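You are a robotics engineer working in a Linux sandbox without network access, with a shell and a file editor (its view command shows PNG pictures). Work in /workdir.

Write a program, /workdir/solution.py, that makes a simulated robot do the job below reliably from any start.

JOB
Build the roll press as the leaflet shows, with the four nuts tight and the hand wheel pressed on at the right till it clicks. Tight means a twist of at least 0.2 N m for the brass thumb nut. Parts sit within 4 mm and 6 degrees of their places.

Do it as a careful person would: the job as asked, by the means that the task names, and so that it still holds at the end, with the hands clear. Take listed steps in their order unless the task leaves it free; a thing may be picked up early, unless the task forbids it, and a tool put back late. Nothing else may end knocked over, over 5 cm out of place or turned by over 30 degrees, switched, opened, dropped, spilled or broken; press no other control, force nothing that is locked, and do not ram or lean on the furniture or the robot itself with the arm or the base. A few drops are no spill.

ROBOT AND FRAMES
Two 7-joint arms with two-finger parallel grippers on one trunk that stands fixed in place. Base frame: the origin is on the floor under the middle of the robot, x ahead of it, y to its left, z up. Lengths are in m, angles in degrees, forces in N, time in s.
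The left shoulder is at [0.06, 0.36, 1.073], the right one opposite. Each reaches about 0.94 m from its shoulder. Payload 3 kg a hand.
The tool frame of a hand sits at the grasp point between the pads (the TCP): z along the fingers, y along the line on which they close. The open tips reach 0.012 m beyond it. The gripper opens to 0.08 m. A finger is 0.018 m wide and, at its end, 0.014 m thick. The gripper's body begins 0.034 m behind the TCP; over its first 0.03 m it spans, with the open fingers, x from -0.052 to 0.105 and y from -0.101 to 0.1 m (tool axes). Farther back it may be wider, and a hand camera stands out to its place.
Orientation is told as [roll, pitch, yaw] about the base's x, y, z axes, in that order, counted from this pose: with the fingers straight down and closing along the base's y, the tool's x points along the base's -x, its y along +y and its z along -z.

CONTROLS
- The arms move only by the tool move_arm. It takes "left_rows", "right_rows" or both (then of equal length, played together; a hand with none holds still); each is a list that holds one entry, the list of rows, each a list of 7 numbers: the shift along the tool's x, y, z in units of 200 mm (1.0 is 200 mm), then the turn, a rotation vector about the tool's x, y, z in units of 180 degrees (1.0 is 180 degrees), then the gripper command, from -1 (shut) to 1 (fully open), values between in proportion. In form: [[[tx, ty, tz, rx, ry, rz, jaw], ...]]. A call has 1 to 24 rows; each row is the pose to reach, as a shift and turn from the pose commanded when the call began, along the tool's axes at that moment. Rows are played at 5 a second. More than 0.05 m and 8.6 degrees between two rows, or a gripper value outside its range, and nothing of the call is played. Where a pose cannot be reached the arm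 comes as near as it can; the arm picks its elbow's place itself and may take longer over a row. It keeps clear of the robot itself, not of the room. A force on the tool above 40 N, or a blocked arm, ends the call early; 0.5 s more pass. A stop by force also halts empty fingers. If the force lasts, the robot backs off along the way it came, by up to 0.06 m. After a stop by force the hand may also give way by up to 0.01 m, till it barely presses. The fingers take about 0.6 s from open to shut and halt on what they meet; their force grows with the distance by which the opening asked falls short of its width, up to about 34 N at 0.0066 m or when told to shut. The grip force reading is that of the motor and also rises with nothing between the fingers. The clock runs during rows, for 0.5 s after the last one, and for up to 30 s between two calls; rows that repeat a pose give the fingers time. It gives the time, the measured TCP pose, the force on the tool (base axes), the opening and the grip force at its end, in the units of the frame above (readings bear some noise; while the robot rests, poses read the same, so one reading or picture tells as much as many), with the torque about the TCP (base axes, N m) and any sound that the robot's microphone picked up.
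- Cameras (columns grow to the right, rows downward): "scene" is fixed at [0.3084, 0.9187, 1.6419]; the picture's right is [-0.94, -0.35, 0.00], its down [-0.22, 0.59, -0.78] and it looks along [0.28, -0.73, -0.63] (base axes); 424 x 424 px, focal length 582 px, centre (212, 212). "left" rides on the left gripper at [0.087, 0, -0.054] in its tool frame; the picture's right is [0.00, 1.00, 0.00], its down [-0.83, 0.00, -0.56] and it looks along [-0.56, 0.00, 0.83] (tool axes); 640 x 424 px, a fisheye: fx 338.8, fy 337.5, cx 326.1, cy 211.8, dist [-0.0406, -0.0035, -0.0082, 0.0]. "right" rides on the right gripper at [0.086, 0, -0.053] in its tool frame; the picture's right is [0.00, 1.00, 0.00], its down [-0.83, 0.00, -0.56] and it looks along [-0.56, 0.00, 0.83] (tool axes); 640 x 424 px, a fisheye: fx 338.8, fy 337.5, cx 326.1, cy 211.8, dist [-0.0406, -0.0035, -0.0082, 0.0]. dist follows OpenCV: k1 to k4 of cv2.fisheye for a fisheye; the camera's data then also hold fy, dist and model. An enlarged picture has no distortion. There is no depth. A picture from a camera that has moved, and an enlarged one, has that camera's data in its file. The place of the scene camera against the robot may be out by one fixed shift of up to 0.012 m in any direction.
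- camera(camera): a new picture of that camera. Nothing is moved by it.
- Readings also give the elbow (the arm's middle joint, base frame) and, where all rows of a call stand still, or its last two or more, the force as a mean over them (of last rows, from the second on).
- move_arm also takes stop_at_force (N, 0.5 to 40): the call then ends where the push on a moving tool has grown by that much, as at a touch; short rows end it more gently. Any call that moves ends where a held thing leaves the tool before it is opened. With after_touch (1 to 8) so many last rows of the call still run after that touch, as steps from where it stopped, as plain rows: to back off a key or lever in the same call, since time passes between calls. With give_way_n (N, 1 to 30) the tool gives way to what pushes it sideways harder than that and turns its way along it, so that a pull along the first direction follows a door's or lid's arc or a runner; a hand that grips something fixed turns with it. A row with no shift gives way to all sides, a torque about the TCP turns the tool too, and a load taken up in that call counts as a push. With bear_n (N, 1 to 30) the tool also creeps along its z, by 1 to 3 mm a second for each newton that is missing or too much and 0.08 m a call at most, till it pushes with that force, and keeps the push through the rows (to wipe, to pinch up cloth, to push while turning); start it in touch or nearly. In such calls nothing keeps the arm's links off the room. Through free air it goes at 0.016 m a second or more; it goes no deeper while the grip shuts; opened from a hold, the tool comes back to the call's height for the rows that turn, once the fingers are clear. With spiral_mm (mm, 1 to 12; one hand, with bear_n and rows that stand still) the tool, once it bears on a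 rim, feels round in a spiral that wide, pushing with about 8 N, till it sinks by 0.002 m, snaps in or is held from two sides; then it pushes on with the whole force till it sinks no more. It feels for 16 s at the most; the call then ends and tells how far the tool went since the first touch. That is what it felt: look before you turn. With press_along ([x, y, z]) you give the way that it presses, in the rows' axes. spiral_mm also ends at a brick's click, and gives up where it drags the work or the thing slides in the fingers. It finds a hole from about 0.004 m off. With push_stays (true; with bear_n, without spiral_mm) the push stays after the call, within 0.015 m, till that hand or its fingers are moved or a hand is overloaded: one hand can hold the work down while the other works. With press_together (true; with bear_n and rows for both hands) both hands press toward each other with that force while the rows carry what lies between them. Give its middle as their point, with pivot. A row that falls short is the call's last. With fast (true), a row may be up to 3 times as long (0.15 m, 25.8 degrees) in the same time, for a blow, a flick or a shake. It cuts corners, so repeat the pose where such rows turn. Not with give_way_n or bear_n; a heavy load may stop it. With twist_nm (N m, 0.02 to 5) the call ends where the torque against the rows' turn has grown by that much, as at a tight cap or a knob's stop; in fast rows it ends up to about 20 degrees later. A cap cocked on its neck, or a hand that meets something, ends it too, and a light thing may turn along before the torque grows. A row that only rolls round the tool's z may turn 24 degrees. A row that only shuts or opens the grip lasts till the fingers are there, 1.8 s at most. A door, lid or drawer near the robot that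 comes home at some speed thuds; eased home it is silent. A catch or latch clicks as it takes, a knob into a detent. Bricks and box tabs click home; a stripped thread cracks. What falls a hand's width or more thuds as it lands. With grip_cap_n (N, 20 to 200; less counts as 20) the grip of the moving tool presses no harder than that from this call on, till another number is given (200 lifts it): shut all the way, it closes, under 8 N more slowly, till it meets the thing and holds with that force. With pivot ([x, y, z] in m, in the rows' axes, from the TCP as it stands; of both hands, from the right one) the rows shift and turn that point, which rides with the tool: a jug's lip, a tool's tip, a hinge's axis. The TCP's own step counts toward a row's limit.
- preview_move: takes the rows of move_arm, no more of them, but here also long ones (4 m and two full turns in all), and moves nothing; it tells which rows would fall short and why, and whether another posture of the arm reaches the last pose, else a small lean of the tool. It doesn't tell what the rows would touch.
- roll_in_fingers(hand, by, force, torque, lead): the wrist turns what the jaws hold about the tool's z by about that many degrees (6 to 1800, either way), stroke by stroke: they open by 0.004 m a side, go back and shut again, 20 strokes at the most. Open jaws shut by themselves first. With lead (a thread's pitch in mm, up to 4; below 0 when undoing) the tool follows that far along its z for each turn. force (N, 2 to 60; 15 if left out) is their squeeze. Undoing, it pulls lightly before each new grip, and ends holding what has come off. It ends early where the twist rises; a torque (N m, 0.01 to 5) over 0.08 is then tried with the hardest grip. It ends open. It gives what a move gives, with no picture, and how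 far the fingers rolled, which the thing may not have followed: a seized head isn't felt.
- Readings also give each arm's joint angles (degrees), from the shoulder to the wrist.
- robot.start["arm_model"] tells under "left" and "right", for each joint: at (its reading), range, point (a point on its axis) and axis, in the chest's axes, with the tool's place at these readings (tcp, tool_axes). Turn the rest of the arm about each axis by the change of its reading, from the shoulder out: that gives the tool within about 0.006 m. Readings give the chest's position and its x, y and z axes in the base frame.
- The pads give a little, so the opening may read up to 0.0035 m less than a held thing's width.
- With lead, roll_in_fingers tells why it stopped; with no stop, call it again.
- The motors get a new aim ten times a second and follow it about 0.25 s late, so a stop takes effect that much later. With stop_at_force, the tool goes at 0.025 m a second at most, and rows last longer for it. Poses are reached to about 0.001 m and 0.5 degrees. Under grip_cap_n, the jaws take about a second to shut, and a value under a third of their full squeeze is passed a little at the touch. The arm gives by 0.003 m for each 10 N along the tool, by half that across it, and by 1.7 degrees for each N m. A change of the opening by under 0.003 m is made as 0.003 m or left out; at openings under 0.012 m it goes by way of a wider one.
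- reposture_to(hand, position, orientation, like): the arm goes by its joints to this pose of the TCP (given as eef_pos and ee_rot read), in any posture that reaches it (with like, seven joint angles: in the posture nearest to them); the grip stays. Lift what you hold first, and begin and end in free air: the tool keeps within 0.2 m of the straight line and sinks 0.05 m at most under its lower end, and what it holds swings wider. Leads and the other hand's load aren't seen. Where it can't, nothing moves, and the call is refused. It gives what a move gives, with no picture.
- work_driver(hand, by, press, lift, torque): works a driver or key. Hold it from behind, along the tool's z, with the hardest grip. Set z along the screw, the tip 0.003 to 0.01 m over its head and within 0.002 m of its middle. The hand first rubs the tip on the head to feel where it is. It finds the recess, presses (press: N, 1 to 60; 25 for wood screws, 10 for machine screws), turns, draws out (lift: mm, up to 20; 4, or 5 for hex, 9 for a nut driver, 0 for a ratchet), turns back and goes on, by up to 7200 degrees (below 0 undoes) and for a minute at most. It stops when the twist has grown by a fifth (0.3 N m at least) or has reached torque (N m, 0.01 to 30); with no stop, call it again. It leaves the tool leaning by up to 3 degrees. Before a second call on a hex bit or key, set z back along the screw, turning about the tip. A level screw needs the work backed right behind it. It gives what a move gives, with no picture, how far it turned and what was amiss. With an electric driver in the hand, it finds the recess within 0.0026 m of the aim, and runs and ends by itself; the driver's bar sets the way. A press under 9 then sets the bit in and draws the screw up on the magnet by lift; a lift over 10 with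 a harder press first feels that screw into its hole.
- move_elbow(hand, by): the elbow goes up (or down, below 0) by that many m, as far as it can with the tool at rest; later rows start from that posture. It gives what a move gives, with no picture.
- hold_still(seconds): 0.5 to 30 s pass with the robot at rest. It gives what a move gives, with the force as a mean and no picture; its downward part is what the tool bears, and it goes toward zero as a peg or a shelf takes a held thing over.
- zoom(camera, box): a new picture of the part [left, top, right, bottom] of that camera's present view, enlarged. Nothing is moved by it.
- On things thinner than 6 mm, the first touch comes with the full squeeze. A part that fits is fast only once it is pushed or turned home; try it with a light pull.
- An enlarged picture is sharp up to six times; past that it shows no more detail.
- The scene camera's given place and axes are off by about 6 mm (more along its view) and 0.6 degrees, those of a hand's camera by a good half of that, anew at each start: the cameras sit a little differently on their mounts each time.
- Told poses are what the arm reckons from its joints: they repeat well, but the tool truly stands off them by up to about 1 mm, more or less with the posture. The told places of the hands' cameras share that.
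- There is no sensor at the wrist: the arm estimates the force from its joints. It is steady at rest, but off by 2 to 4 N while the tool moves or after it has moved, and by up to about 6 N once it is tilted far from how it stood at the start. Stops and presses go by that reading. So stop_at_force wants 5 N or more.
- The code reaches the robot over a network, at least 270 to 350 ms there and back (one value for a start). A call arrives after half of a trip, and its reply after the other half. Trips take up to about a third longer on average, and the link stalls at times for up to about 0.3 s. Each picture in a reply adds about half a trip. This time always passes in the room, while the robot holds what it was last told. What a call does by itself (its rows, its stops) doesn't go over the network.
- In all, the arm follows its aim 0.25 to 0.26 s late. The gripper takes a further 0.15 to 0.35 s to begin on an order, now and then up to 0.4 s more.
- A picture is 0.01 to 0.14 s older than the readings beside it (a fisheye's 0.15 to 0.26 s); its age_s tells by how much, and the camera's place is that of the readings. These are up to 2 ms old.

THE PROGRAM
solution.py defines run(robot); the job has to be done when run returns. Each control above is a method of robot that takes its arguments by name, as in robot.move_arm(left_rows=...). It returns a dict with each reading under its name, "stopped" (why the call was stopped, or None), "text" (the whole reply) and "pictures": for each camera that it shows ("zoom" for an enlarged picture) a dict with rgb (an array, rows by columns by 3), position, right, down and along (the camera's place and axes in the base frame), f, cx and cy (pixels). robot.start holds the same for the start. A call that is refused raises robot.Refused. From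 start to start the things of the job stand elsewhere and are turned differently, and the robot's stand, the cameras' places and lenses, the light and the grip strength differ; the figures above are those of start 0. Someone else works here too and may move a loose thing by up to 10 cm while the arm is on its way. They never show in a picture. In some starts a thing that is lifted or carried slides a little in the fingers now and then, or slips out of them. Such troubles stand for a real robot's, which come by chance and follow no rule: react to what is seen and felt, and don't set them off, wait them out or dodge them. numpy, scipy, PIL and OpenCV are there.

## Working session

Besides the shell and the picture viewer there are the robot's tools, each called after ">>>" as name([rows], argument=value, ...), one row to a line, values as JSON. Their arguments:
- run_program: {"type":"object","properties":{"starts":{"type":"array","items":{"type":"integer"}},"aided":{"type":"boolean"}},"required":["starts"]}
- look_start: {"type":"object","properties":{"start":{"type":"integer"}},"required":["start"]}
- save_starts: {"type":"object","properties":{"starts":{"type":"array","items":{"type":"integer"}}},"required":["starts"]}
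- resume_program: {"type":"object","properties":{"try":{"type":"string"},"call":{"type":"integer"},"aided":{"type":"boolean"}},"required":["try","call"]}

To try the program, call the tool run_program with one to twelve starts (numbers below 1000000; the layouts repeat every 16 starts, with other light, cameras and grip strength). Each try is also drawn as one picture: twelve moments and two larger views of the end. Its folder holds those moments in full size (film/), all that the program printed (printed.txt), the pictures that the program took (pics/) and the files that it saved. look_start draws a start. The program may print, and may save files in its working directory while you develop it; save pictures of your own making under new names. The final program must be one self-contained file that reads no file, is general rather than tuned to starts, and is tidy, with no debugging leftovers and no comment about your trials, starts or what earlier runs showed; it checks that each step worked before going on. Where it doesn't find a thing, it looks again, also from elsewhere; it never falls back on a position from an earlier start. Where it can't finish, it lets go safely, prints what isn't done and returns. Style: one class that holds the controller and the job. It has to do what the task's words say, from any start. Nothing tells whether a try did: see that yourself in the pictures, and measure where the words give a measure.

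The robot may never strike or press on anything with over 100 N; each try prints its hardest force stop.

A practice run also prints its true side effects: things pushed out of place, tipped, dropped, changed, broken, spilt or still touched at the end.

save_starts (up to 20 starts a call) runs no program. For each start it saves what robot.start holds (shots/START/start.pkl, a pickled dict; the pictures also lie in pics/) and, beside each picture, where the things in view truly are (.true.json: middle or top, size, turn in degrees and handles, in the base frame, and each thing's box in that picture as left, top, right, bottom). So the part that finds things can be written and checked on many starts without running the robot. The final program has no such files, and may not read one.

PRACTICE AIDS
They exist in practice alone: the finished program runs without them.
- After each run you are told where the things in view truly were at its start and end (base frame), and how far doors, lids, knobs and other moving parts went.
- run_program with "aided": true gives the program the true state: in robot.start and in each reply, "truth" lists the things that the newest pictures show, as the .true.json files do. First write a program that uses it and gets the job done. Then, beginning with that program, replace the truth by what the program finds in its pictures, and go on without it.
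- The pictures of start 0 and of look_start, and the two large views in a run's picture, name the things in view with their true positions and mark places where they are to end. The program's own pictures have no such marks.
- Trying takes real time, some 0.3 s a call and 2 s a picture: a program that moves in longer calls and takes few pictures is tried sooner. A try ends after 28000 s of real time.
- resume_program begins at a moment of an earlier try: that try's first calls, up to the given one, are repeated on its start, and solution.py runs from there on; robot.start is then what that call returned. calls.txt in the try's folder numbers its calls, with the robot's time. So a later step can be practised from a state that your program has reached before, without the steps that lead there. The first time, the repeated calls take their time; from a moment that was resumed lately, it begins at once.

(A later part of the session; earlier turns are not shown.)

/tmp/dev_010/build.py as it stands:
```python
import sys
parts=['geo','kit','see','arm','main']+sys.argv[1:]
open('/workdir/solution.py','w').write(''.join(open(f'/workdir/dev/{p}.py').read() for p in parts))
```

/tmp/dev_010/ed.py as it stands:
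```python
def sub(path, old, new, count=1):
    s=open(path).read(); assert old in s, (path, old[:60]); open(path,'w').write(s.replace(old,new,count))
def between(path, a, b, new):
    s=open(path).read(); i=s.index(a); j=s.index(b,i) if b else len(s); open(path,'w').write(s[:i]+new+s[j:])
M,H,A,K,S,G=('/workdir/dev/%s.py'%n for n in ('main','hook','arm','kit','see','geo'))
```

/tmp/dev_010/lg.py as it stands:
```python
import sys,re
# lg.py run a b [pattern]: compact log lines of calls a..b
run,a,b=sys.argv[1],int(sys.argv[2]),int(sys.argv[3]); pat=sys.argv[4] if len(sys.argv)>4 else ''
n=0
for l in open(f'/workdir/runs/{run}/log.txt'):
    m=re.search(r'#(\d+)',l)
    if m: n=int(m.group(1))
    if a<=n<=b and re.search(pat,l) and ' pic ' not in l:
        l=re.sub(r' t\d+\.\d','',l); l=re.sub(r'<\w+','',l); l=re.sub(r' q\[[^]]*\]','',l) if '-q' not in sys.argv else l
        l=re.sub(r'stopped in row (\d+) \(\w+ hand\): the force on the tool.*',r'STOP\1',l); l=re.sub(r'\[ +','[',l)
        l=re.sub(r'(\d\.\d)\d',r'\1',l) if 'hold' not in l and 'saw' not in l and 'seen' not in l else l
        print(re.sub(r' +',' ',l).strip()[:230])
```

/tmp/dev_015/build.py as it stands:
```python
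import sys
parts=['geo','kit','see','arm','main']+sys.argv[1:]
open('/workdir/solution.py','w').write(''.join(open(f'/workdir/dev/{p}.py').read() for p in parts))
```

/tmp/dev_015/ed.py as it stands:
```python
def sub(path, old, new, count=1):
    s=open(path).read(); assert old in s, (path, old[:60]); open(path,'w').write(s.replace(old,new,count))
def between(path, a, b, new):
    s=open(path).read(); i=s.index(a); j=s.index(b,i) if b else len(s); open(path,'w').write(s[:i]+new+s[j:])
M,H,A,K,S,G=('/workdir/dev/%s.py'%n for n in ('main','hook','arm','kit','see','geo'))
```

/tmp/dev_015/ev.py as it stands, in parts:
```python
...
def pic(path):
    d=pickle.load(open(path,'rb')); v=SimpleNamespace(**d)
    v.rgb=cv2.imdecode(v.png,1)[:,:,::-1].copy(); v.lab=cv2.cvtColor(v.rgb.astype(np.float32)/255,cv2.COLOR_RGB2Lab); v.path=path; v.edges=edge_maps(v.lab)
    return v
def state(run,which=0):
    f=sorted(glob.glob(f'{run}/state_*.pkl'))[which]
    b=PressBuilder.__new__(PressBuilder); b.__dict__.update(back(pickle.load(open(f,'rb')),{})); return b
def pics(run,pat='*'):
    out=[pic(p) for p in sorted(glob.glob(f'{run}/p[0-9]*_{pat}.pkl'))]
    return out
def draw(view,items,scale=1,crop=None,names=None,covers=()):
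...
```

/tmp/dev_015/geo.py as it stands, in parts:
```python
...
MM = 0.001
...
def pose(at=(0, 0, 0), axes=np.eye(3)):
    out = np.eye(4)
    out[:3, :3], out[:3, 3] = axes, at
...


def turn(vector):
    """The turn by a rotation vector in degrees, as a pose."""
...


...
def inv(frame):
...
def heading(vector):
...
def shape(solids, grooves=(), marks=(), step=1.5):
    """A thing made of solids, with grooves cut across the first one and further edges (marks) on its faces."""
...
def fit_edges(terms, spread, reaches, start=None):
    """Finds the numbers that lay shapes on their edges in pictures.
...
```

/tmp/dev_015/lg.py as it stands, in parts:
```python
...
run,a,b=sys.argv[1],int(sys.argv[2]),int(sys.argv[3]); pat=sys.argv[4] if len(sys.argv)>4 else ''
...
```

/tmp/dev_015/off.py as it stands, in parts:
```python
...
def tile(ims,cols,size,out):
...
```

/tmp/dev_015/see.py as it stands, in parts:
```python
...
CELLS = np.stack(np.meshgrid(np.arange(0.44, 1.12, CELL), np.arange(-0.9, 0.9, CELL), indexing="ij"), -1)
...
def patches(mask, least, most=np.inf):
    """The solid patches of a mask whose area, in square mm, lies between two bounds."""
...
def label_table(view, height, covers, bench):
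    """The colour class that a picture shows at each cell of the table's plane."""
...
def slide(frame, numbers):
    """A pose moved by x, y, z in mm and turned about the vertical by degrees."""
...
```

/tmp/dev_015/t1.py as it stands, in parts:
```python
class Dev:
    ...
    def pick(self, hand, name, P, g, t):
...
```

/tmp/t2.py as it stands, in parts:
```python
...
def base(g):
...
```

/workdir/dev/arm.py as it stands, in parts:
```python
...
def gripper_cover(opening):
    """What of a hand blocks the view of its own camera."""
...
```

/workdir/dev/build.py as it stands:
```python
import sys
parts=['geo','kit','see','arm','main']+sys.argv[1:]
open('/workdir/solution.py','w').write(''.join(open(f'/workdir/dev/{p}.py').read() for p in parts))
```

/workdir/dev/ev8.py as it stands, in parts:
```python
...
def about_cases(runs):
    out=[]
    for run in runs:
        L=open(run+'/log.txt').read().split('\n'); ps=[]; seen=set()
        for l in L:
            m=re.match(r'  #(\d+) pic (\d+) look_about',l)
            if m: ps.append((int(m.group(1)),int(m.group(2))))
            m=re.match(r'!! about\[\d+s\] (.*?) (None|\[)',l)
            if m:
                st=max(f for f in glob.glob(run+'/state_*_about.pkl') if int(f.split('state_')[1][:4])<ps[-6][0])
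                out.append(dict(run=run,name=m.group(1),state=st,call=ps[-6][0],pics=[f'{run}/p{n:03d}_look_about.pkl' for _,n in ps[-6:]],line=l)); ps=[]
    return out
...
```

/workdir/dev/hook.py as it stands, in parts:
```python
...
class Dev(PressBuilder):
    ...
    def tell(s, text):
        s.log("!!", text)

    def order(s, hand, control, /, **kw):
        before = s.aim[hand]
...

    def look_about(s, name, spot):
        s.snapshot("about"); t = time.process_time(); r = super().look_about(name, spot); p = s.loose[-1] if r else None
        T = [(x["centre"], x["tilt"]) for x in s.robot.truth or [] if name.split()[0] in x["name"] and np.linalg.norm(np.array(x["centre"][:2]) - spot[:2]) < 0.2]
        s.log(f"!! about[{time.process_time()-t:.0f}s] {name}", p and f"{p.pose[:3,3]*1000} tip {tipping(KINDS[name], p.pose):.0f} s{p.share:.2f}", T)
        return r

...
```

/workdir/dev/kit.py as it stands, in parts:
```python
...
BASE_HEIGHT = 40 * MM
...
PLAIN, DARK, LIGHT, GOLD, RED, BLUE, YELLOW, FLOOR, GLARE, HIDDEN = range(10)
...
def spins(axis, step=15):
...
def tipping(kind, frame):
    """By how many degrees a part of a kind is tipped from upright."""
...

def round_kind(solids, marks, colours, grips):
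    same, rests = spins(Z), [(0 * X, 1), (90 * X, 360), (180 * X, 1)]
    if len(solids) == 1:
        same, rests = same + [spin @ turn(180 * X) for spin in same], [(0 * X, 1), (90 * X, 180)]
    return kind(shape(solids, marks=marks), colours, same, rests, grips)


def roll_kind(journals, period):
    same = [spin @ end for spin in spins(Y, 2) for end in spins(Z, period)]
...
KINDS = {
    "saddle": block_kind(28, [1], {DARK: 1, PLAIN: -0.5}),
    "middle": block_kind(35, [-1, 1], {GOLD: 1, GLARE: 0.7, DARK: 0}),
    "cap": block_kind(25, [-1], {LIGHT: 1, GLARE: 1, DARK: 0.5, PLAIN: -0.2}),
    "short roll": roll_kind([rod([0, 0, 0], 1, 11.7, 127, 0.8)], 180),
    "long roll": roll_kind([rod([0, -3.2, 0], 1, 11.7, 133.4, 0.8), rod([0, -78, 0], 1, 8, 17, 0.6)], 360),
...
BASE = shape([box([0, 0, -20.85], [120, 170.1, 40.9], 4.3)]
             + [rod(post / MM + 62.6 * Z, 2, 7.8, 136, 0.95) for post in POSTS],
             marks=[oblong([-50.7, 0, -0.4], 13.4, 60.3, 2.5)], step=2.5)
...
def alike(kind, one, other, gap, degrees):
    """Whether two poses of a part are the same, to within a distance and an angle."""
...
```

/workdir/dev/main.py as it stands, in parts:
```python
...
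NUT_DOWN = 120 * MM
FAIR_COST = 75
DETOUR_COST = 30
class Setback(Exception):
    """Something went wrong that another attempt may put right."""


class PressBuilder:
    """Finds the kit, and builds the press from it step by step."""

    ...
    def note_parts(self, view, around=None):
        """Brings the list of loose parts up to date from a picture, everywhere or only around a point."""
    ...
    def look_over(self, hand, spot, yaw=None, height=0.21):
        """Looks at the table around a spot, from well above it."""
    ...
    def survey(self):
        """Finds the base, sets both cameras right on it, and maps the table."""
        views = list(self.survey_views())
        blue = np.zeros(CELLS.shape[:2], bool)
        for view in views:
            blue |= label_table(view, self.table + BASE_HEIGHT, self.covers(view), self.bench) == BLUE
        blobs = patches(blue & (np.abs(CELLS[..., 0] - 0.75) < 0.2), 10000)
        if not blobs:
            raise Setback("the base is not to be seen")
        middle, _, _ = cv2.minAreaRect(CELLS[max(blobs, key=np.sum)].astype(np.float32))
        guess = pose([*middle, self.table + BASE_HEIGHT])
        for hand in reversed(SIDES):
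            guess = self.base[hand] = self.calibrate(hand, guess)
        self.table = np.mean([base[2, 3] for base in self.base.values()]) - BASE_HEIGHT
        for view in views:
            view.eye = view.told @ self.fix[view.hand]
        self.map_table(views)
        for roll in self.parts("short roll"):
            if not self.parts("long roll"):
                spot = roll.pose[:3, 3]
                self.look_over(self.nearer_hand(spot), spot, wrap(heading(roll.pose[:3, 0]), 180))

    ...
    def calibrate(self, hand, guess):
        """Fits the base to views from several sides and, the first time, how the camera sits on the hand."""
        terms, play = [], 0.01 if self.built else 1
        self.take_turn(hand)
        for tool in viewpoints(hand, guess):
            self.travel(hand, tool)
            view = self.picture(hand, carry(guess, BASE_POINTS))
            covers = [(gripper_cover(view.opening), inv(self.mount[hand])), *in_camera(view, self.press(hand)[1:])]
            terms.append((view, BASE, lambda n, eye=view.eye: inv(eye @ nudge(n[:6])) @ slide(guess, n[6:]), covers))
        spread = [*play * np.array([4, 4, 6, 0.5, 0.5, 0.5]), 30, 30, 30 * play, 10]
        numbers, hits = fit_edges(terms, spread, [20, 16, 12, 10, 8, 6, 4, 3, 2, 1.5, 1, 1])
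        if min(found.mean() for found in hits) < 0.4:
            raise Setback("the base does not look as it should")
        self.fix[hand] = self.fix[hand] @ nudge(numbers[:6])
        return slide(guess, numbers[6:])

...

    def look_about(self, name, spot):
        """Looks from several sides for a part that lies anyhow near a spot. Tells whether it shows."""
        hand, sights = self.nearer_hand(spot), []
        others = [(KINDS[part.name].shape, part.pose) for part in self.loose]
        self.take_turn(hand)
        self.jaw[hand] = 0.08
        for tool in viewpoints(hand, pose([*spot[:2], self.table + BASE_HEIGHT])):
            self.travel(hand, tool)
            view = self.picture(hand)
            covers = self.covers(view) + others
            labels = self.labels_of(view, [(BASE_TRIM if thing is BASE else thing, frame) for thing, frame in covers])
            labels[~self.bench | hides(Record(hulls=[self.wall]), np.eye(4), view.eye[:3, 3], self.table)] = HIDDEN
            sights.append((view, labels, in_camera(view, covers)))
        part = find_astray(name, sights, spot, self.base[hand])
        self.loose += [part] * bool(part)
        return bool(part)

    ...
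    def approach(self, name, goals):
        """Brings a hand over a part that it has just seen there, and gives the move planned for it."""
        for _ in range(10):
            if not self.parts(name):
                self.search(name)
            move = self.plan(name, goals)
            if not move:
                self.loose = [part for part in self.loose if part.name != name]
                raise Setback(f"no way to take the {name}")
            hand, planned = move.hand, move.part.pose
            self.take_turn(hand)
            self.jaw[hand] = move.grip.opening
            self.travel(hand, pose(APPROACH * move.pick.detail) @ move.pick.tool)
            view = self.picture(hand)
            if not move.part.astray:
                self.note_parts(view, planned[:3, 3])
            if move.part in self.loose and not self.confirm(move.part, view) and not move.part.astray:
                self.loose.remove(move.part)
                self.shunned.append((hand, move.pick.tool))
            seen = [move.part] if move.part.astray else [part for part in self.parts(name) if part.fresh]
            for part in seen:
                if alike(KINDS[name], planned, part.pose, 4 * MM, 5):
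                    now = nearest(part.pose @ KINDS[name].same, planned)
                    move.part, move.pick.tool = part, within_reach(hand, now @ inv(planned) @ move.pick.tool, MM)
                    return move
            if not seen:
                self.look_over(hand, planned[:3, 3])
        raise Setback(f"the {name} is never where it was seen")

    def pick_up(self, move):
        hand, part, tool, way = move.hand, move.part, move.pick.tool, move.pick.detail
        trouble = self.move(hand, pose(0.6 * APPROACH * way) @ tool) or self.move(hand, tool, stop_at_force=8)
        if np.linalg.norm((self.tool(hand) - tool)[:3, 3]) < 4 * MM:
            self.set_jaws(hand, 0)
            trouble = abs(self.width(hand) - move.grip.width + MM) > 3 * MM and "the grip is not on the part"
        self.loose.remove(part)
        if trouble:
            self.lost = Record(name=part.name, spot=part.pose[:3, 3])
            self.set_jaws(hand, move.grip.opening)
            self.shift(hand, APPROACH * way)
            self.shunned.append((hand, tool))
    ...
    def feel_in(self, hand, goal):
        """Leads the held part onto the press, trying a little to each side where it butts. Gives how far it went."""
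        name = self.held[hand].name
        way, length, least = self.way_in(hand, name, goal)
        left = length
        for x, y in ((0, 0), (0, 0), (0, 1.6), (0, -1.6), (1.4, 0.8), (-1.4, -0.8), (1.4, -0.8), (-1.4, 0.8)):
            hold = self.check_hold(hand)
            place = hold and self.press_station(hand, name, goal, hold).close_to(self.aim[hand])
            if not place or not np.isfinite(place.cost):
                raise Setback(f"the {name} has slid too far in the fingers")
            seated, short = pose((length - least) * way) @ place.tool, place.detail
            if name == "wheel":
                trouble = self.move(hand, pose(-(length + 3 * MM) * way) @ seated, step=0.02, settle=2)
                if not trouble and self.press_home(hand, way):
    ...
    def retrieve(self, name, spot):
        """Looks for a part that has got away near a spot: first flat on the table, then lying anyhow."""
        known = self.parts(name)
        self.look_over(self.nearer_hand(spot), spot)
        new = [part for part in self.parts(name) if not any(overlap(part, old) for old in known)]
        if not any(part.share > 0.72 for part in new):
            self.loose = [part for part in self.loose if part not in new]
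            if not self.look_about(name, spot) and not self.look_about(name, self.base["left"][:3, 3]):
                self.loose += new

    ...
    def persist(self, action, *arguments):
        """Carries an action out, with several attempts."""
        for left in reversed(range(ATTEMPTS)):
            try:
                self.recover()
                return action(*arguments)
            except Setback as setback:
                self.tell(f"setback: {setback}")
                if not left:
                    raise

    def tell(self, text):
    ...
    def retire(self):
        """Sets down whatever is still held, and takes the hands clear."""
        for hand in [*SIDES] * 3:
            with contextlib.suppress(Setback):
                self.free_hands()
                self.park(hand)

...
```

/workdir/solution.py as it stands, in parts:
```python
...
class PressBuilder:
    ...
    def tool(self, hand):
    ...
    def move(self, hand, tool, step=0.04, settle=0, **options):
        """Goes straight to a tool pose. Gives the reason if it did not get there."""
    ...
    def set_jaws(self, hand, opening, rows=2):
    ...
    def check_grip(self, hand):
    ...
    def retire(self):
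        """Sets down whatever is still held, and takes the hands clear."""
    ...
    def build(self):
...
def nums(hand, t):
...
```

```bash
cd /workdir; cat > /tmp/g3.py <<'EOF'
exec(open('/workdir/dev/ev.py').read())
run='runs/016_start50'; b=state(run)
V=[v for v in pics(run,'calibrate') if v.hand=='right']; ims=[]
for view in V:
    view.eye=view.told@b.fix['right']
    covers=[(gripper_cover(view.opening), inv(b.mount['right']))]
    n,(h,)=fit_edges([(view,BASE,lambda n:inv(view.eye)@slide(b.base['right'],n),covers)],[.01]*4,[1]); print(round(h.mean(),2),end=' ')
    ims.append(draw(view,[(BASE,b.base['right'])],covers=covers))
tile(ims,4,400,'/workdir/v/a.png')
EOF
OMP_NUM_THREADS=1 python3 /tmp/g3.py; python3 dev/lg.py 016_start50 9 46 | cut -c1-130
```

```text
0.84 0.83 0.37 0.81 0.8 0.81 0.78 0.86 0.57 0.83 0.8 0.8 #9 r travel 733.1 -93.3 1078.1 90 -20 0 e[0.0 0.1 0.1] 0.1 F[0.2 0.1 0. ] w80.0
#11 r travel 736.6 -115.3 979.6 -0 0 0 e[-0.4 -0.3 -0.4] 0.1 F[0.8 0.5 0.3] w80.0
#13 r travel 717.5 -55.2 990.1 -55 0 -0 e[0.5 -0.2 0.1] 0.2 F[1.9 -1. -0.3] w80.0
#15 r travel 686.9 -84.6 990.5 10 0 -25 e[-0.1 0.4 0.5] 0.2 F[0.5 -0.2 -1.5] w80.0
#17 r travel 757.2 -195.2 1009.8 90 25 -10 e[0.2 -0.2 -0.2] 0.3 F[1.3 0.7 -0.9] w80.0
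#19 r travel 756.9 -154.8 990.5 90 -0 -0 e[-0.1 0.2 0.5] 0.2 F[1.5 0.9 0.1] w80.0
#21 r travel 706.8 -134.3 1010.1 100 -15 -30 e[-0.2 0.7 0.1] 0.3 F[1.2 -0.2 -1.5] w80.0
!! setback: the base does not look as it should
#23 r travel 600.8 -700.2 1030.3 -20 -0 0 e[0.8 -0.2 0.3] 0.2 F[1.2 0.1 -0.2] w80.0
#24 l travel 740.2 499.6 1079.6 -90 20 -0 e[0.2 -0.4 -0.4] 0.1 F[-0.6 1.5 -1.8] w80.0
#26 l travel 739.6 149.6 1080.3 -90 20 -0 e[-0.4 -0.4 0.3] 0.1 F[-0.5 1.4 -2. ] w80.0
#28 l travel 600.4 700.4 1029.5 20 -0 -0 e[0.4 0.4 -0.5] 0.1 F[0.5 0.7 0.3] w80.0
#29 r travel 740.8 -440.2 1080.2 90 -20 -0 e[0.8 -0.2 0.2] 0.1 F[0.8 -1.3 -0.6] w80.0
#31 r travel 733.5 -93.4 1077.8 90 -20 -0 e[0.4 0.0 -0.1] 0.1 F[-0.4 -0.5 1.7] w80.0
#33 r travel 737.0 -115.1 980.5 0 0 -0 e[0. -0.1 0.5] 0.0 F[0.3 -0.8 0.9] w80.0
#35 r travel 717.0 -55.1 990.1 -55 -0 0 e[0. -0.1 0.1] 0.1 F[0.3 -1. -0.2] w80.0
#37 r travel 687.3 -85.1 990.4 10 0 -25 e[0.3 -0.1 0.4] 0.3 F[-0.5 0.1 -0.7] w80.0
#39 r travel 757.0 -195.1 1010.4 90 25 -10 e[0. -0.1 0.4] 0.3 F[1.1 0.2 -0.5] w80.0
#41 r travel 757.2 -155.2 990.0 90 -0 0 e[0.2 -0.2 0. ] 0.1 F[-0.5 -0.3 -1.1] w80.0
#43 r travel 706.7 -134.5 1009.8 100 -15 -30 e[-0.3 0.5 -0.2] 0.4 F[0.2 -1.5 -1.8] w80.0
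cal right guess [777. -85. 790.] base [779.3 -99.1 781.0] 0.0 fix [-0.7 -2.8 -2.8] [0.0 0.4 0.2]
#45 r travel 600.4 -700.6 1030.4 -20 0 -0 e[0.4 -0.6 0.4] 0.1 F[0.2 -1.6 0.2] w80.0
#46 l travel 721.6 -59.1 968.4 -0 -0 -0 e[-1.0 -0.5 -0.0] 0.1 F[0. 1.1 0.2] w80.0
```

View /workdir/v/a.png

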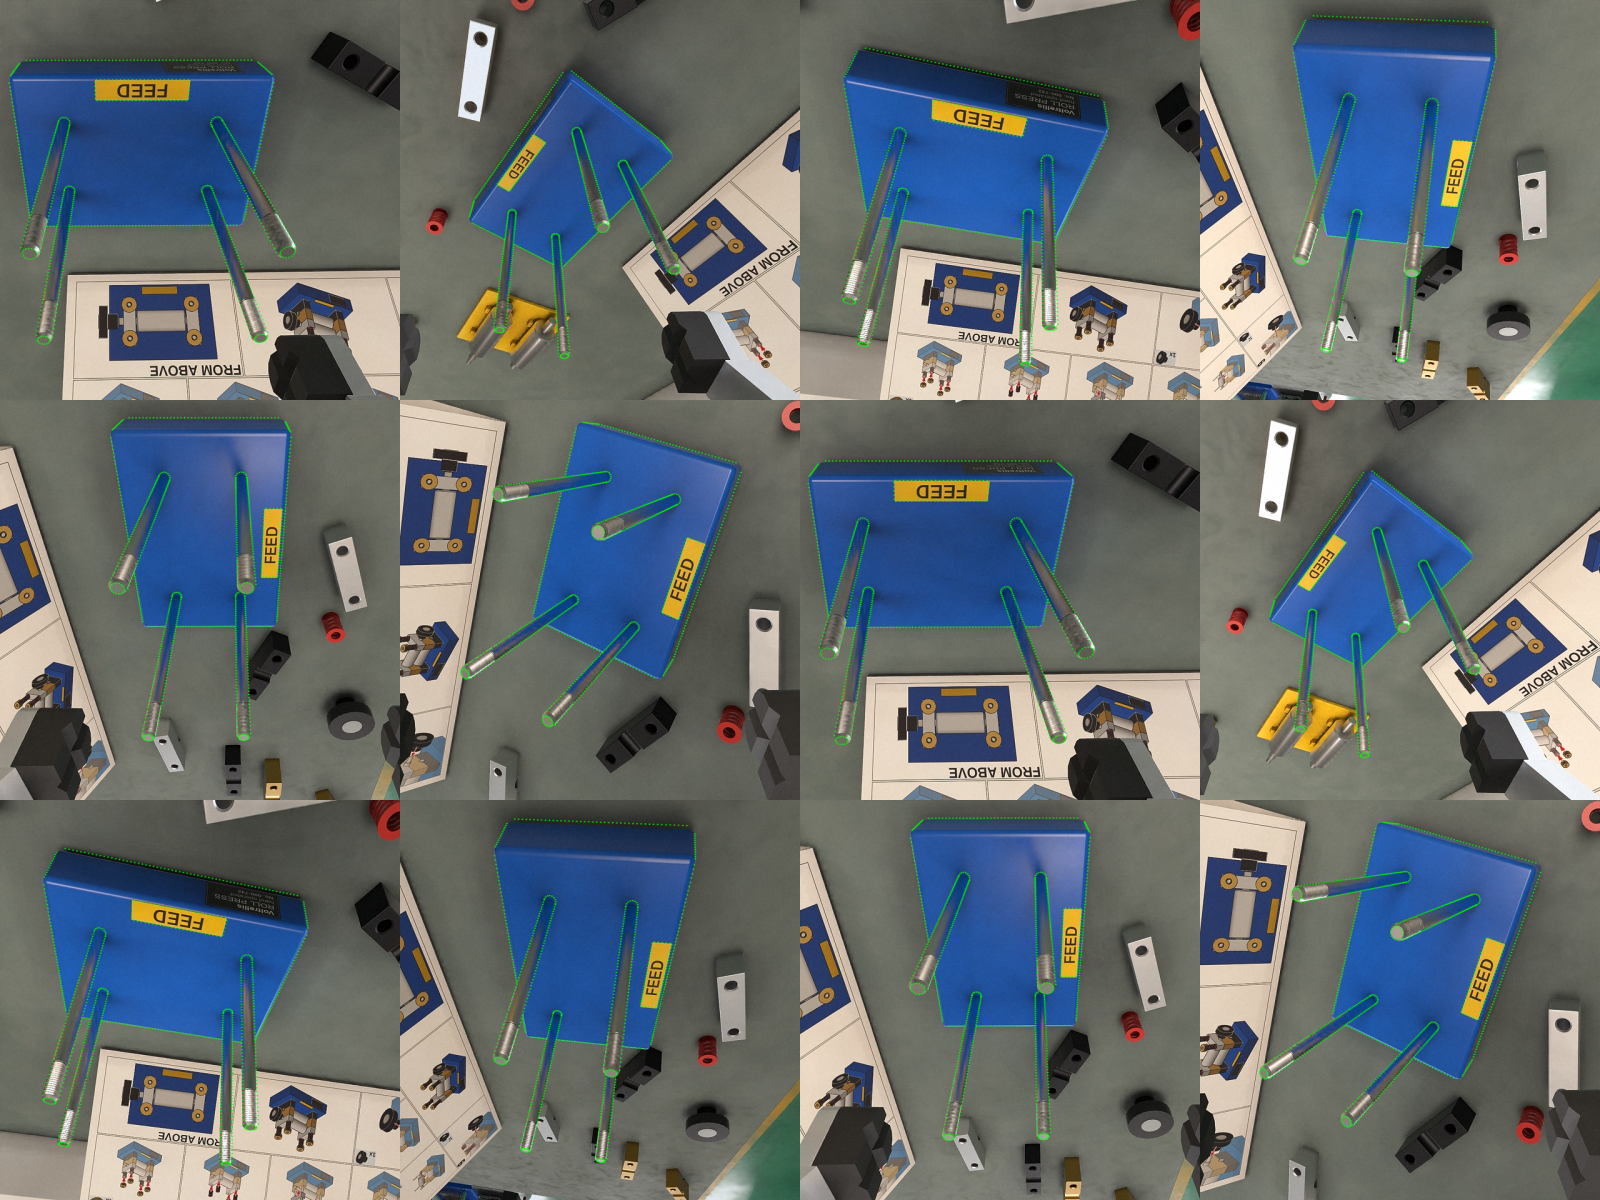

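```bash
cd /workdir; OMP_NUM_THREADS=1 python3 dev/ev1.py x runs/015_* runs/016_* 2>&1 | cut -c1-200 > /tmp/before.txt
python3 - <<'EOF'
exec(open('dev/ed.py').read())
sub(M,"if min(found.mean() for found in hits) < 0.4:","if np.median([found.mean() for found in hits]) < 0.45:")
sub(M,'''        blue = np.zeros(CELLS.shape[:2], bool)
        for view in views:
            blue |= label_table(view, self.table + BASE_HEIGHT, self.covers(view), self.bench) == BLUE
        blobs = patches(blue & (np.abs(CELLS[..., 0] - 0.75) < 0.2), 10000)
''','''        labels = [label_table(view, self.table + BASE_HEIGHT, self.covers(view), self.bench) for view in views]
        blobs = patches(np.isin(labels, BLUE).any(0) & np.isin(labels, (BLUE, HIDDEN)).all(0) & self.bench, 6000)
''')
sub(M,"for x, y in ((0, 0), (0, 0), (0, 1.6), (0, -1.6), (1.4, 0.8), (-1.4, -0.8), (1.4, -0.8), (-1.4, 0.8)):","for x, y in FEEL_MM[:4 if name == \"wheel\" else None]:")
sub(M,"FAIR_COST = 75","""FEEL_MM = [(0, 0), (0, 0), (0, 1.6), (0, -1.6), (1.4, 0.8), (-1.4, -0.8), (1.4, -0.8), (-1.4, 0.8),
           (0, 3.1), (0, -3.1), (2.8, 0), (-2.8, 0)]
FAIR_COST = 75""")
sub(K,'''def round_kind(solids, marks, colours, grips):
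    same, rests = spins(Z), [(0 * X, 1), (90 * X, 360), (180 * X, 1)]
    if len(solids) == 1:
        same, rests = same + [spin @ turn(180 * X) for spin in same], [(0 * X, 1), (90 * X, 180)]
''','''def round_kind(solids, marks, colours, grips):
    same, rests = spins(Z), [(0 * X, 1), (90 * X, 360), (180 * X, 1)]
    if len(solids) == 1:
        same, rests = same + [spin @ turn(180 * X) for spin in same], [(0 * X, 1), (90 * X, 180)]
    else:
        head, hub = solids
        rests.append((np.degrees(np.arctan2(2 * hub.half[2], head.radius - hub.radius)) * X, 360))
''')
EOF
python3 - <<'EOF'
exec(open('/workdir/dev/ev.py').read())
for n in ('nut','wheel'): print([(round(tipping(KINDS[n],r)),round(r[2,3]*1000,1)) for r,_ in KINDS[n].rests])
EOF
OMP_NUM_THREADS=1 python3 dev/ev1.py x runs/015_* runs/016_* 2>&1 | cut -c1-200 > /tmp/after.txt; cat /tmp/after.txt | cut -c1-170; diff <(sed 's/ [0-9]*s n/ n/' /tmp/before.txt) <(sed 's/ [0-9]*s n/ n/' /tmp/after.txt) | cut -c1-170
```

```text
[(0, np.float64(8.0)), (90, np.float64(12.7)), (180, np.float64(8.0)), (44, np.float64(11.1))]
[(0, np.float64(16.0)), (90, np.float64(25.6)), (180, np.float64(16.0)), (53, np.float64(19.1))]
015_start32 10s n17 crad True maxerr 1.7 nut/0(660,-489) p1.13 s.86 f.89 r1.00 minproof long/0(826,-386) p.69 s.60 f.36 r.95 wheel [.7]
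015_start33 9s n17 crad True maxerr 1.3 nut/0(588,-340) p1.08 s.81 f.91 r1.00 minproof shor/0(769,-200) p.75 s.56 f.62 r1.00 wheel [.77]
015_start34 9s n17 crad True maxerr 2.0 midd/0(705,289) p.94 s.75 f.88 r.81 minproof long/0(841,-354) p.82 s.67 f.56 r.95 wheel [.75]
015_start35 9s n17 crad True maxerr 1.0 long/0(842,-262) p.78 s.65 f.45 r.98 minproof long/0(842,-262) p.78 s.65 f.45 r.98 wheel [.77]
015_start36 9s n17 crad True maxerr 2.0 spri/0(717,-267) p1.20 s.92 f.94 r1.00 minproof long/0(805,-402) p.68 s.60 f.38 r.93 wheel [1.18]
015_start37 11s n17 crad True maxerr 2.9 spri/0(798,-484) p1.07 s.78 f.99 r1.00 minproof shor/0(812,-212) p.70 s.56 f.48 r1.00 wheel [.88]
015_start38 11s n17 crad True maxerr 1.7 sadd/0(891,156) p1.08 s.80 f.92 r1.00 minproof long/0(792,-308) p.81 s.71 f.39 r.95 wheel [1.21]
015_start39 9s n17 crad True maxerr 3.0 midd/0(636,482) p.94 s.73 f.88 r.86 minproof cap/0(629,668) p.83 s.63 f.75 r.94 wheel [.68]
015_start42 9s n17 crad True maxerr 1.9 long/0(743,-279) p.77 s.70 f.32 r.94 minproof long/0(743,-279) p.77 s.70 f.32 r.94 wheel [1.17]
   FALSE nut/0(811,365) p.68 s.55 f.90 r.65
   MISS middle [.799 .384 .757]
015_start43 8s n17 crad True maxerr 2.0 midd/0(881,216) p.97 s.74 f.86 r.92 minproof shor/0(809,-366) p.72 s.59 f.43 r1.00 wheel [1.19]
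015_start45 10s n17 crad True maxerr 2.7 long/0(843,-276) p.78 s.66 f.47 r.95 minproof long/0(843,-276) p.78 s.66 f.47 r.95 wheel [.78]
015_start46 8s n17 crad True maxerr 2.1 spri/0(761,-281) p1.21 s.94 f.89 r1.00 minproof shor/0(821,-403) p.72 s.61 f.37 r1.00 wheel [1.04]
016_start48 9s n17 crad True maxerr 2.8 cap/0(654,-11) p.99 s.78 f.71 r1.00 minproof shor/0(894,-382) p.80 s.69 f.35 r1.00 wheel [.57]
016_start49 8s n17 crad True maxerr 2.3 midd/0(626,381) p1.01 s.83 f.90 r.77 minproof long/0(704,-188) p.77 s.65 f.41 r.99 wheel [.8]
016_start50 16s n17 crad True maxerr 2.0 spri/0(660,9) p1.18 s.90 f.95 r1.00 minproof long/0(843,-351) p.68 s.59 f.33 r1.00 wheel [.86]
016_start52 8s n17 crad True maxerr 2.2 spri/0(717,-267) p1.18 s.93 f.86 r1.00 minproof shor/0(869,-410) p.69 s.58 f.36 r1.00 wheel [1.19]
016_start54 13s n17 crad True maxerr 2.7 sadd/0(889,156) p.96 s.68 f.92 r1.00 minproof shor/0(859,-299) p.80 s.65 f.54 r.99 wheel [1.18]
016_start57 10s n17 crad True maxerr 1.8 spri/0(743,-376) p1.25 s.95 f.99 r1.00 minproof shor/0(805,-249) p.72 s.55 f.57 r.99 wheel [1.18]
016_start58 9s n17 crad True maxerr 2.0 long/0(743,-279) p.80 s.72 f.34 r.95 minproof long/0(743,-279) p.80 s.72 f.34 r.95 wheel [1.16]
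   FALSE nut/0(812,365) p.64 s.54 f.89 r.59
   MISS middle [.799 .384 .757]
016_start61 10s n17 crad True maxerr 3.4 long/0(843,-277) p.81 s.68 f.49 r.95 minproof long/0(843,-277) p.81 s.68 f.49 r.95 wheel [.64]
```

```bash
cd /workdir; cat > /tmp/g4.py <<'EOF'
exec(open('/workdir/dev/ev.py').read())
from multiprocessing import Pool
def txt(p): return f'{p.name[:4]}/{p.rest}({p.pose[0,3]*1000:.0f},{p.pose[1,3]*1000:.0f},{heading(p.pose[:3,0]):.0f}) p{p.proof:.2f} s{p.share:.2f}'
def one(run):
    b=state(run,-1); out=run
    log=open(run+'/log.txt').read(); i=log.index('== wheel'); import re
    ns=[int(n) for n in re.findall(r'pic (\d+) (?:look_over|approach|set_down)',log[i:])][:9]
    for n in ns:
        v=pic(glob.glob(f'{run}/p{n:03d}_*.pkl')[0]); b.loose=[]; b.built=v.built
        b.note_parts(v); out+=f'\n  {n} {v.why} '+'; '.join(map(txt,b.loose))
    return out
cv2.setNumThreads(1)
for o in Pool(2).map(one,[f'runs/016_start{n}' for n in (48,52,54,58,61)]): print(o)
EOF
OMP_NUM_THREADS=1 python3 /tmp/g4.py
```

```text
runs/016_start48
  127 approach whee/0(657,139,-0) p1.16 s0.95
  128 look_over whee/2(670,-6,0) p0.89 s0.77
  129 approach 
  130 look_over whee/2(669,-6,0) p0.92 s0.78
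  131 approach 
  132 look_over whee/2(670,-6,0) p0.92 s0.77
  133 approach 
  134 look_over whee/2(670,-6,0) p0.94 s0.80
  135 approach 
runs/016_start52
  78 approach whee/0(673,48,-0) p1.14 s0.92
  79 look_over whee/3(633,-101,-162) p0.99 s0.94
  86 approach 
  87 look_over whee/0(625,-89,0) p0.64 s0.42
  94 approach 
runs/016_start54
  144 approach whee/0(625,30,-0) p1.09 s0.87
  145 look_over whee/3(676,-57,-156) p0.74 s0.80
  152 approach whee/3(675,-57,-157) p0.62 s0.62
  153 look_over whee/3(675,-56,-156) p0.73 s0.78
  160 approach 
  161 look_over whee/3(675,-57,-156) p0.73 s0.80
  168 approach whee/3(675,-57,-157) p0.60 s0.62
  170 set_down 
  171 approach 
runs/016_start58
  96 approach whee/0(662,82,0) p1.05 s0.88
  97 look_over whee/3(681,-113,27) p0.69 s0.68
  104 approach 
runs/016_start61
  101 approach whee/0(678,154,0) p1.15 s0.95
  102 look_over whee/3(639,-53,-2) p0.99 s0.94
  109 approach 
  119 set_down whee/3(648,-215,173) p0.97 s0.97
  120 approach 
  121 look_over whee/3(649,-218,179) p0.75 s0.74
  122 look_over 
  123 look_over 
  124 look_over whee/3(649,-218,179) p0.75 s0.75
```

```bash
cd /workdir; python3 dev/lg.py 016_start48 542 610 'plan|saw|hold|!!|confirm|seen|==|cal' | cut -c1-150; cat > /tmp/g5.py <<'EOF'
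exec(open('/workdir/dev/ev.py').read())
run='runs/016_start48'; b=state(run,-1); ims=[]
for n in (128,129,131,133,135,137):
    v=pic(glob.glob(f'{run}/p{n:03d}_*.pkl')[0]); k=KINDS['wheel']
    ims.append(draw(v,[(k.shape,pose([0.670,-0.006,b.table])@k.rests[2][0])]))
tile(ims,3,530,'/workdir/v/a.png')
EOF
python3 /tmp/g5.py
```

```text
seen nut 0.94 -1.3
== tighten #542 real2695
== tighten #542 real2695
== tighten #542 real2695
== tighten #542 real2696
== tighten #542 real2696
== wheel #542 real2696
plan[0.2s] wheel right c43 w51 pick 656.4 137.6 765.5 75 5 -1 -> press 781.0 -192.7 843.3 -62 86 -4
saw[1.0s] whee/0(657,139,0) s0.94 f0.89 | n 1 -> 1
!! DEVDROP wheel 714.0 54.0 823.9 140 -56 -67
!! setback: the wheel has slipped out
saw[0.6s] whee/2(670,-6,0) s0.77 f0.92 | n 0 -> 1
== wheel #562 real2771
plan[81.6s] wheel left c225 w51 pick 669.2 -4.1 758.1 -75 -29 -8 -> TABLE 640.0 81.6 768.1 90 -60 0
saw[0.6s] | n 1 -> 1
confirm False
saw[0.6s] whee/2(669,-6,0) s0.78 f0.99 | n 0 -> 1
plan[79.6s] wheel left c226 w51 pick 667.6 -4.9 758.1 -30 -15 -26 -> TABLE 640.0 83.6 768.1 90 -60 0
saw[0.6s] | n 1 -> 1
confirm False
saw[1.1s] whee/2(670,-6,0) s0.77 f0.99 | n 0 -> 1
plan[91.8s] wheel left c236 w51 pick 667.5 -6.0 758.1 0 0 -30 -> TABLE 640.0 81.6 768.1 90 -60 0
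saw[1.3s] | n 1 -> 1
confirm False
saw[0.6s] whee/2(670,-6,0) s0.80 f0.99 | n 0 -> 1
plan[89.0s] wheel right c261 w51 pick 667.9 -6.9 758.1 30 15 -26 -> TABLE 638.6 80.8 768.1 150 -30 -52
saw[1.0s] | n 1 -> 1
confirm True
hold wheel [0.2 1.02 -1.43] [-0.11 -0.03 0.02] True
saw[0.9s] | n 1 -> 1
plan[10.5s] wheel right c82 w51 pick 647.8 75.5 766.1 150 10 17 -> press 781.0 -192.7 843.3 90 20 0
saw[0.9s] whee/1(642,82,60) s0.92 f0.94 | n 1 -> 1
hold wheel [-0.34 1.02 0.3 ] [0.01 0. 0.03] True
seen wheel 0.96 -1.1
```

View /workdir/v/a.png

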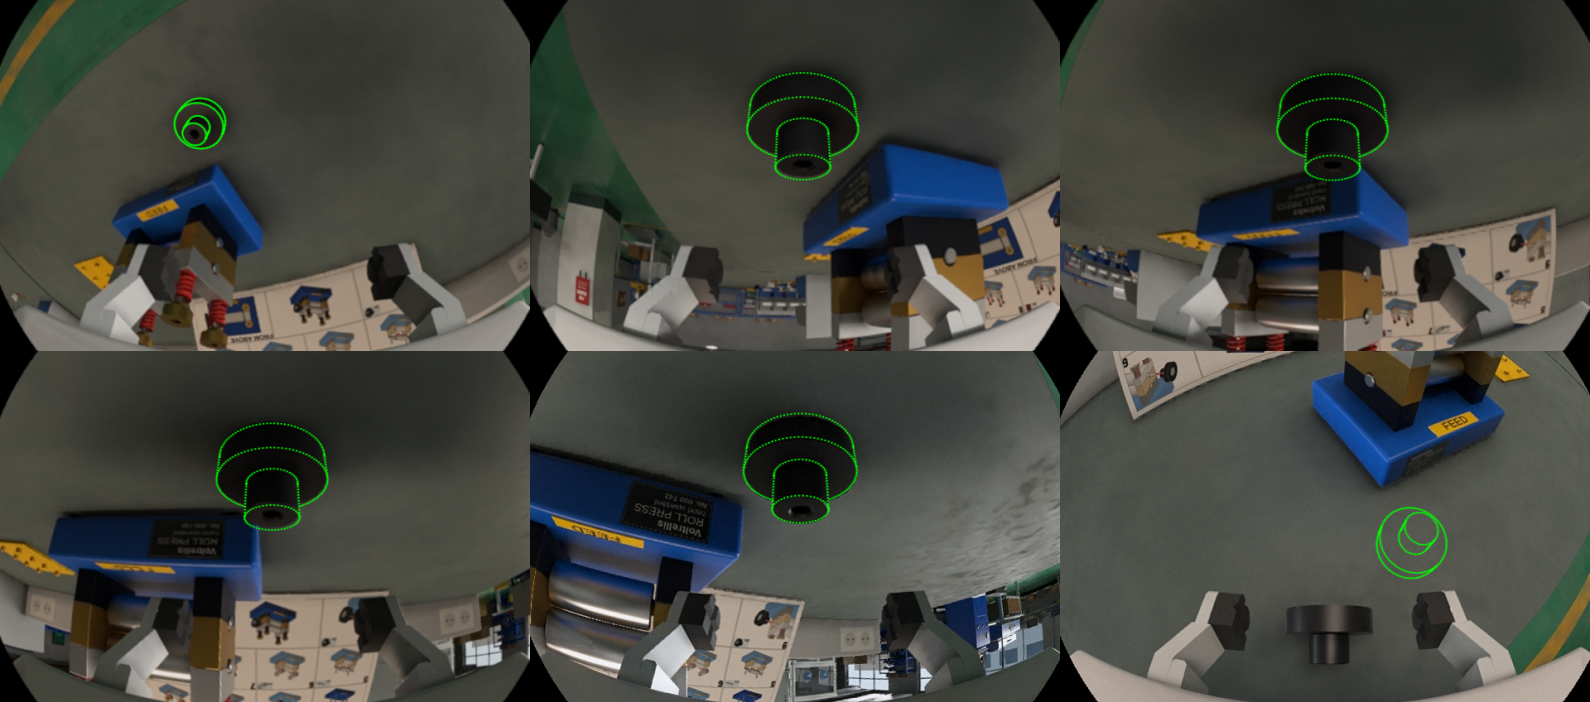

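```bash
cd /workdir; for r in runs/01[356]_*; do awk -v r=$(basename $r) '/^== /{h=$2" "$3" "$4} /confirm False/{f[h]++} /confirm True/{t++} END{for(k in f) printf "%s[%s x%d] ", r,k,f[k]}' $r/log.txt; done | sed 's/ t[0-9.]* x/ x/g; s/_start/_/g' | fold -w 200; echo; python3 dev/lg.py 015_start42 0 400 'plan|saw|confirm|==' | grep -B3 -A4 "confirm False" | cut -c1-170 | head -30
```

```text
013_30[saddle #50 x1] 015_32[middle #102 x1] 015_39[short roll #71 x1] 016_48[nut #381 x1] 016_48[wheel #562 x3] 016_54[wheel #660 x1] 016_54[saddle #63 x1] 016_57[saddle #66 x3] 016_61[wheel #502 x10
] 016_61[wheel #713 x3] 
```

```bash
cd /workdir; python3 - <<'EOF'
exec(open('dev/ed.py').read())
sub(M,'''            if not seen:
                self.look_over(hand, planned[:3, 3])
        raise Setback(f"the {name} is never where it was seen")
''','''            if not seen:
                self.look_again(hand, name, planned)
        raise Setback(f"the {name} is never where it was seen")

    def look_again(self, hand, name, expected):
        """Looks from above for a part that did not show from close by. If it seems to be there after all, a good
        fit settles the matter, and a poor one calls for a look from several sides."""
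        self.look_over(hand, expected[:3, 3])
        for part in self.parts(name):
            if part.fresh and alike(KINDS[name], expected, part.pose, 4 * MM, 5):
                if part.share > GOOD_FIT:
                    part.astray = True
                elif self.look_about(name, expected[:3, 3], part):
                    self.loose.remove(part)
''')
sub(M,"part.share > 0.72 for part in new","part.share > GOOD_FIT for part in new")
sub(M,"FAIR_COST = 75","GOOD_FIT = 0.72\nFAIR_COST = 75")
sub(M,"def look_about(self, name, spot):","def look_about(self, name, spot, but=None):")
sub(M,"others = [(KINDS[part.name].shape, part.pose) for part in self.loose]","others = [(KINDS[part.name].shape, part.pose) for part in self.loose if part is not but]")
sub(H,"def look_about(s, name, spot):","def look_about(s, name, spot, but=None):")
sub(H,"super().look_about(name, spot)","super().look_about(name, spot, but)")
sub(M,'''    """Something went wrong that another attempt may put right."""
''','''    """Something went wrong that another attempt may put right."""


FAULTS = Setback, ArithmeticError, LookupError, ValueError, cv2.error
''')
sub(M,'''            except Setback as setback:
                self.tell(f"setback: {setback}")''','''            except FAULTS as setback:
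                self.tell(f"setback: {setback}")''')
sub(M,"contextlib.suppress(Setback)","contextlib.suppress(*FAULTS)")
sub(M,'''        except Setback as setback:
            print(f"Not done''','''        except FAULTS as setback:
            print(f"Not done''')
sub(H,'''        s.log("!!", text)
''','''        s.log("!!", text)
        if sys.exc_info()[0] not in (None, Setback): s.log("!! Error", traceback.format_exc())
''')
EOF
python3 dev/build.py; python3 dev/lint.py | grep -v "unused local"
python3 - <<'EOF'
import glob,re
for f in sorted(glob.glob('/workdir/runs/01[0356]_*/log.txt')):
    L=open(f).read().split('\n'); pick=None
    for l in L:
        m=re.match(r'\s+#\d+ t([\d.]+) [lr] (\w+)<(\w+) ([-\d.]+) ([-\d.]+) ([-\d.]+)',l)
        if m and m.group(2)=='set_jaws' and m.group(3)=='pick_up': pick=[float(m.group(k)) for k in (1,4,5,6)]
        if m and 'left the tool' in l and pick:
            p=[float(m.group(k)) for k in (1,4,5,6)]; print(f[14:25],m.group(2),m.group(3),'dt %.1f d %.0f h %.0f'%(p[0]-pick[0],((p[1]-pick[1])**2+(p[2]-pick[2])**2)**.5,p[3]-pick[3]),end=' | ')
EOF
```

```text
unused globals ['PressBuilder']
Record unused methods []
Station unused methods []
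Setback unused methods []
PressBuilder unused methods ['build']
 unknown self. set()
long lines []
010_start10 travel put_on dt 4.1 d 269 h 186 | 010_start10 travel set_down dt 2.5 d 0 h 33 | 010_start10 travel put_on dt 3.0 d 70 h 121 | 010_start10 pick_up fit_one dt 1.5 d 0 h 25 | 010_start8/ travel put_on dt 2.2 d 0 h 30 | 010_start8/ travel put_on dt 3.6 d 108 h 185 | 010_start9/ travel put_on dt 3.9 d 190 h 147 | 013_start16 travel put_on dt 3.1 d 62 h 128 | 013_start25 travel put_on dt 4.3 d 329 h 168 | 013_start26 travel put_on dt 3.3 d 56 h 156 | 013_start28 travel put_on dt 2.9 d 45 h 59 | 013_start28 travel put_on dt 3.4 d 21 h 130 | 013_start30 travel put_on dt 3.0 d 46 h 137 | 013_start31 travel put_on dt 2.1 d 0 h 28 | 015_start35 travel put_on dt 2.3 d 0 h 26 | 015_start36 travel put_on dt 3.8 d 91 h 71 | 015_start36 travel put_on dt 3.2 d 91 h 122 | 015_start38 travel put_on dt 3.3 d 107 h 76 | 015_start39 travel put_on dt 4.0 d 116 h 168 | 015_start45 travel put_on dt 3.8 d 100 h 134 | 016_start48 travel put_on dt 3.4 d 32 h 44 | 016_start52 travel put_on dt 3.0 d 4 h 130 | 016_start54 travel put_on dt 3.6 d 45 h 81 | 016_start54 pick_up fit_one dt 1.9 d 1 h 23 | 016_start54 pick_up fit_one dt 1.4 d 1 h 25 | 
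```

```bash
cd /workdir; cat > dev/r_roll.py <<'EOF'


class Enough(BaseException):
    pass


class Roll(Dev):
    armed = False
    tipped = None

    def play(s, hand, path, **options):
        if s.armed and sys._getframe(1).f_code.co_name == "travel":
            s.armed = False
            at = np.array([t[:3, 3] for t in path]); way = np.cumsum(np.linalg.norm(np.diff(at, axis=0, prepend=at[:1]), axis=1))
            n = int(np.searchsorted(way, s.rng.uniform(0, 0.9) * way[-1])) + 1
            super().play(hand, path[:n])
            s.log("!! DEVDROP", s.held[hand].name, nums(hand, s.tool(hand))); s.set_jaws(hand, 0.08, rows=4); s.check_grip(hand)
        return super().play(hand, path, **options)

    def put_on(s, move):
        hand, name, key = move.hand, move.part.name, len(s.built)
        if s.tipped is None: s.tipped = set(); s.rng = np.random.default_rng(int(abs(s.base[hand][0, 3]) * 1e7))
        if key not in s.tipped and "roll" in name:
            s.tipped.add(key); s.armed = True
        return super().put_on(move)

    def fit_one(s, name, goals):
        if name == "cap" or s.robot.n > 520: raise Enough
        return super().fit_one(name, goals)

    def search(s, name):
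        s.log("!! search", name)
        if s.robot.n > 520: raise Enough
        return super().search(name)


def run(robot):
    d = Roll(robot)
    try:
        d.build()
    except Enough:
        d.retire()
    except Exception:
        d.log(traceback.format_exc()); print("error")
    d.log(f"END t{d.read['t']} real{time.time()-d.t0:.0f}")
EOF
python3 dev/build.py hook r_roll; python3 -c "import ast;ast.parse(open('solution.py').read())"
```

```text
(no output)
```

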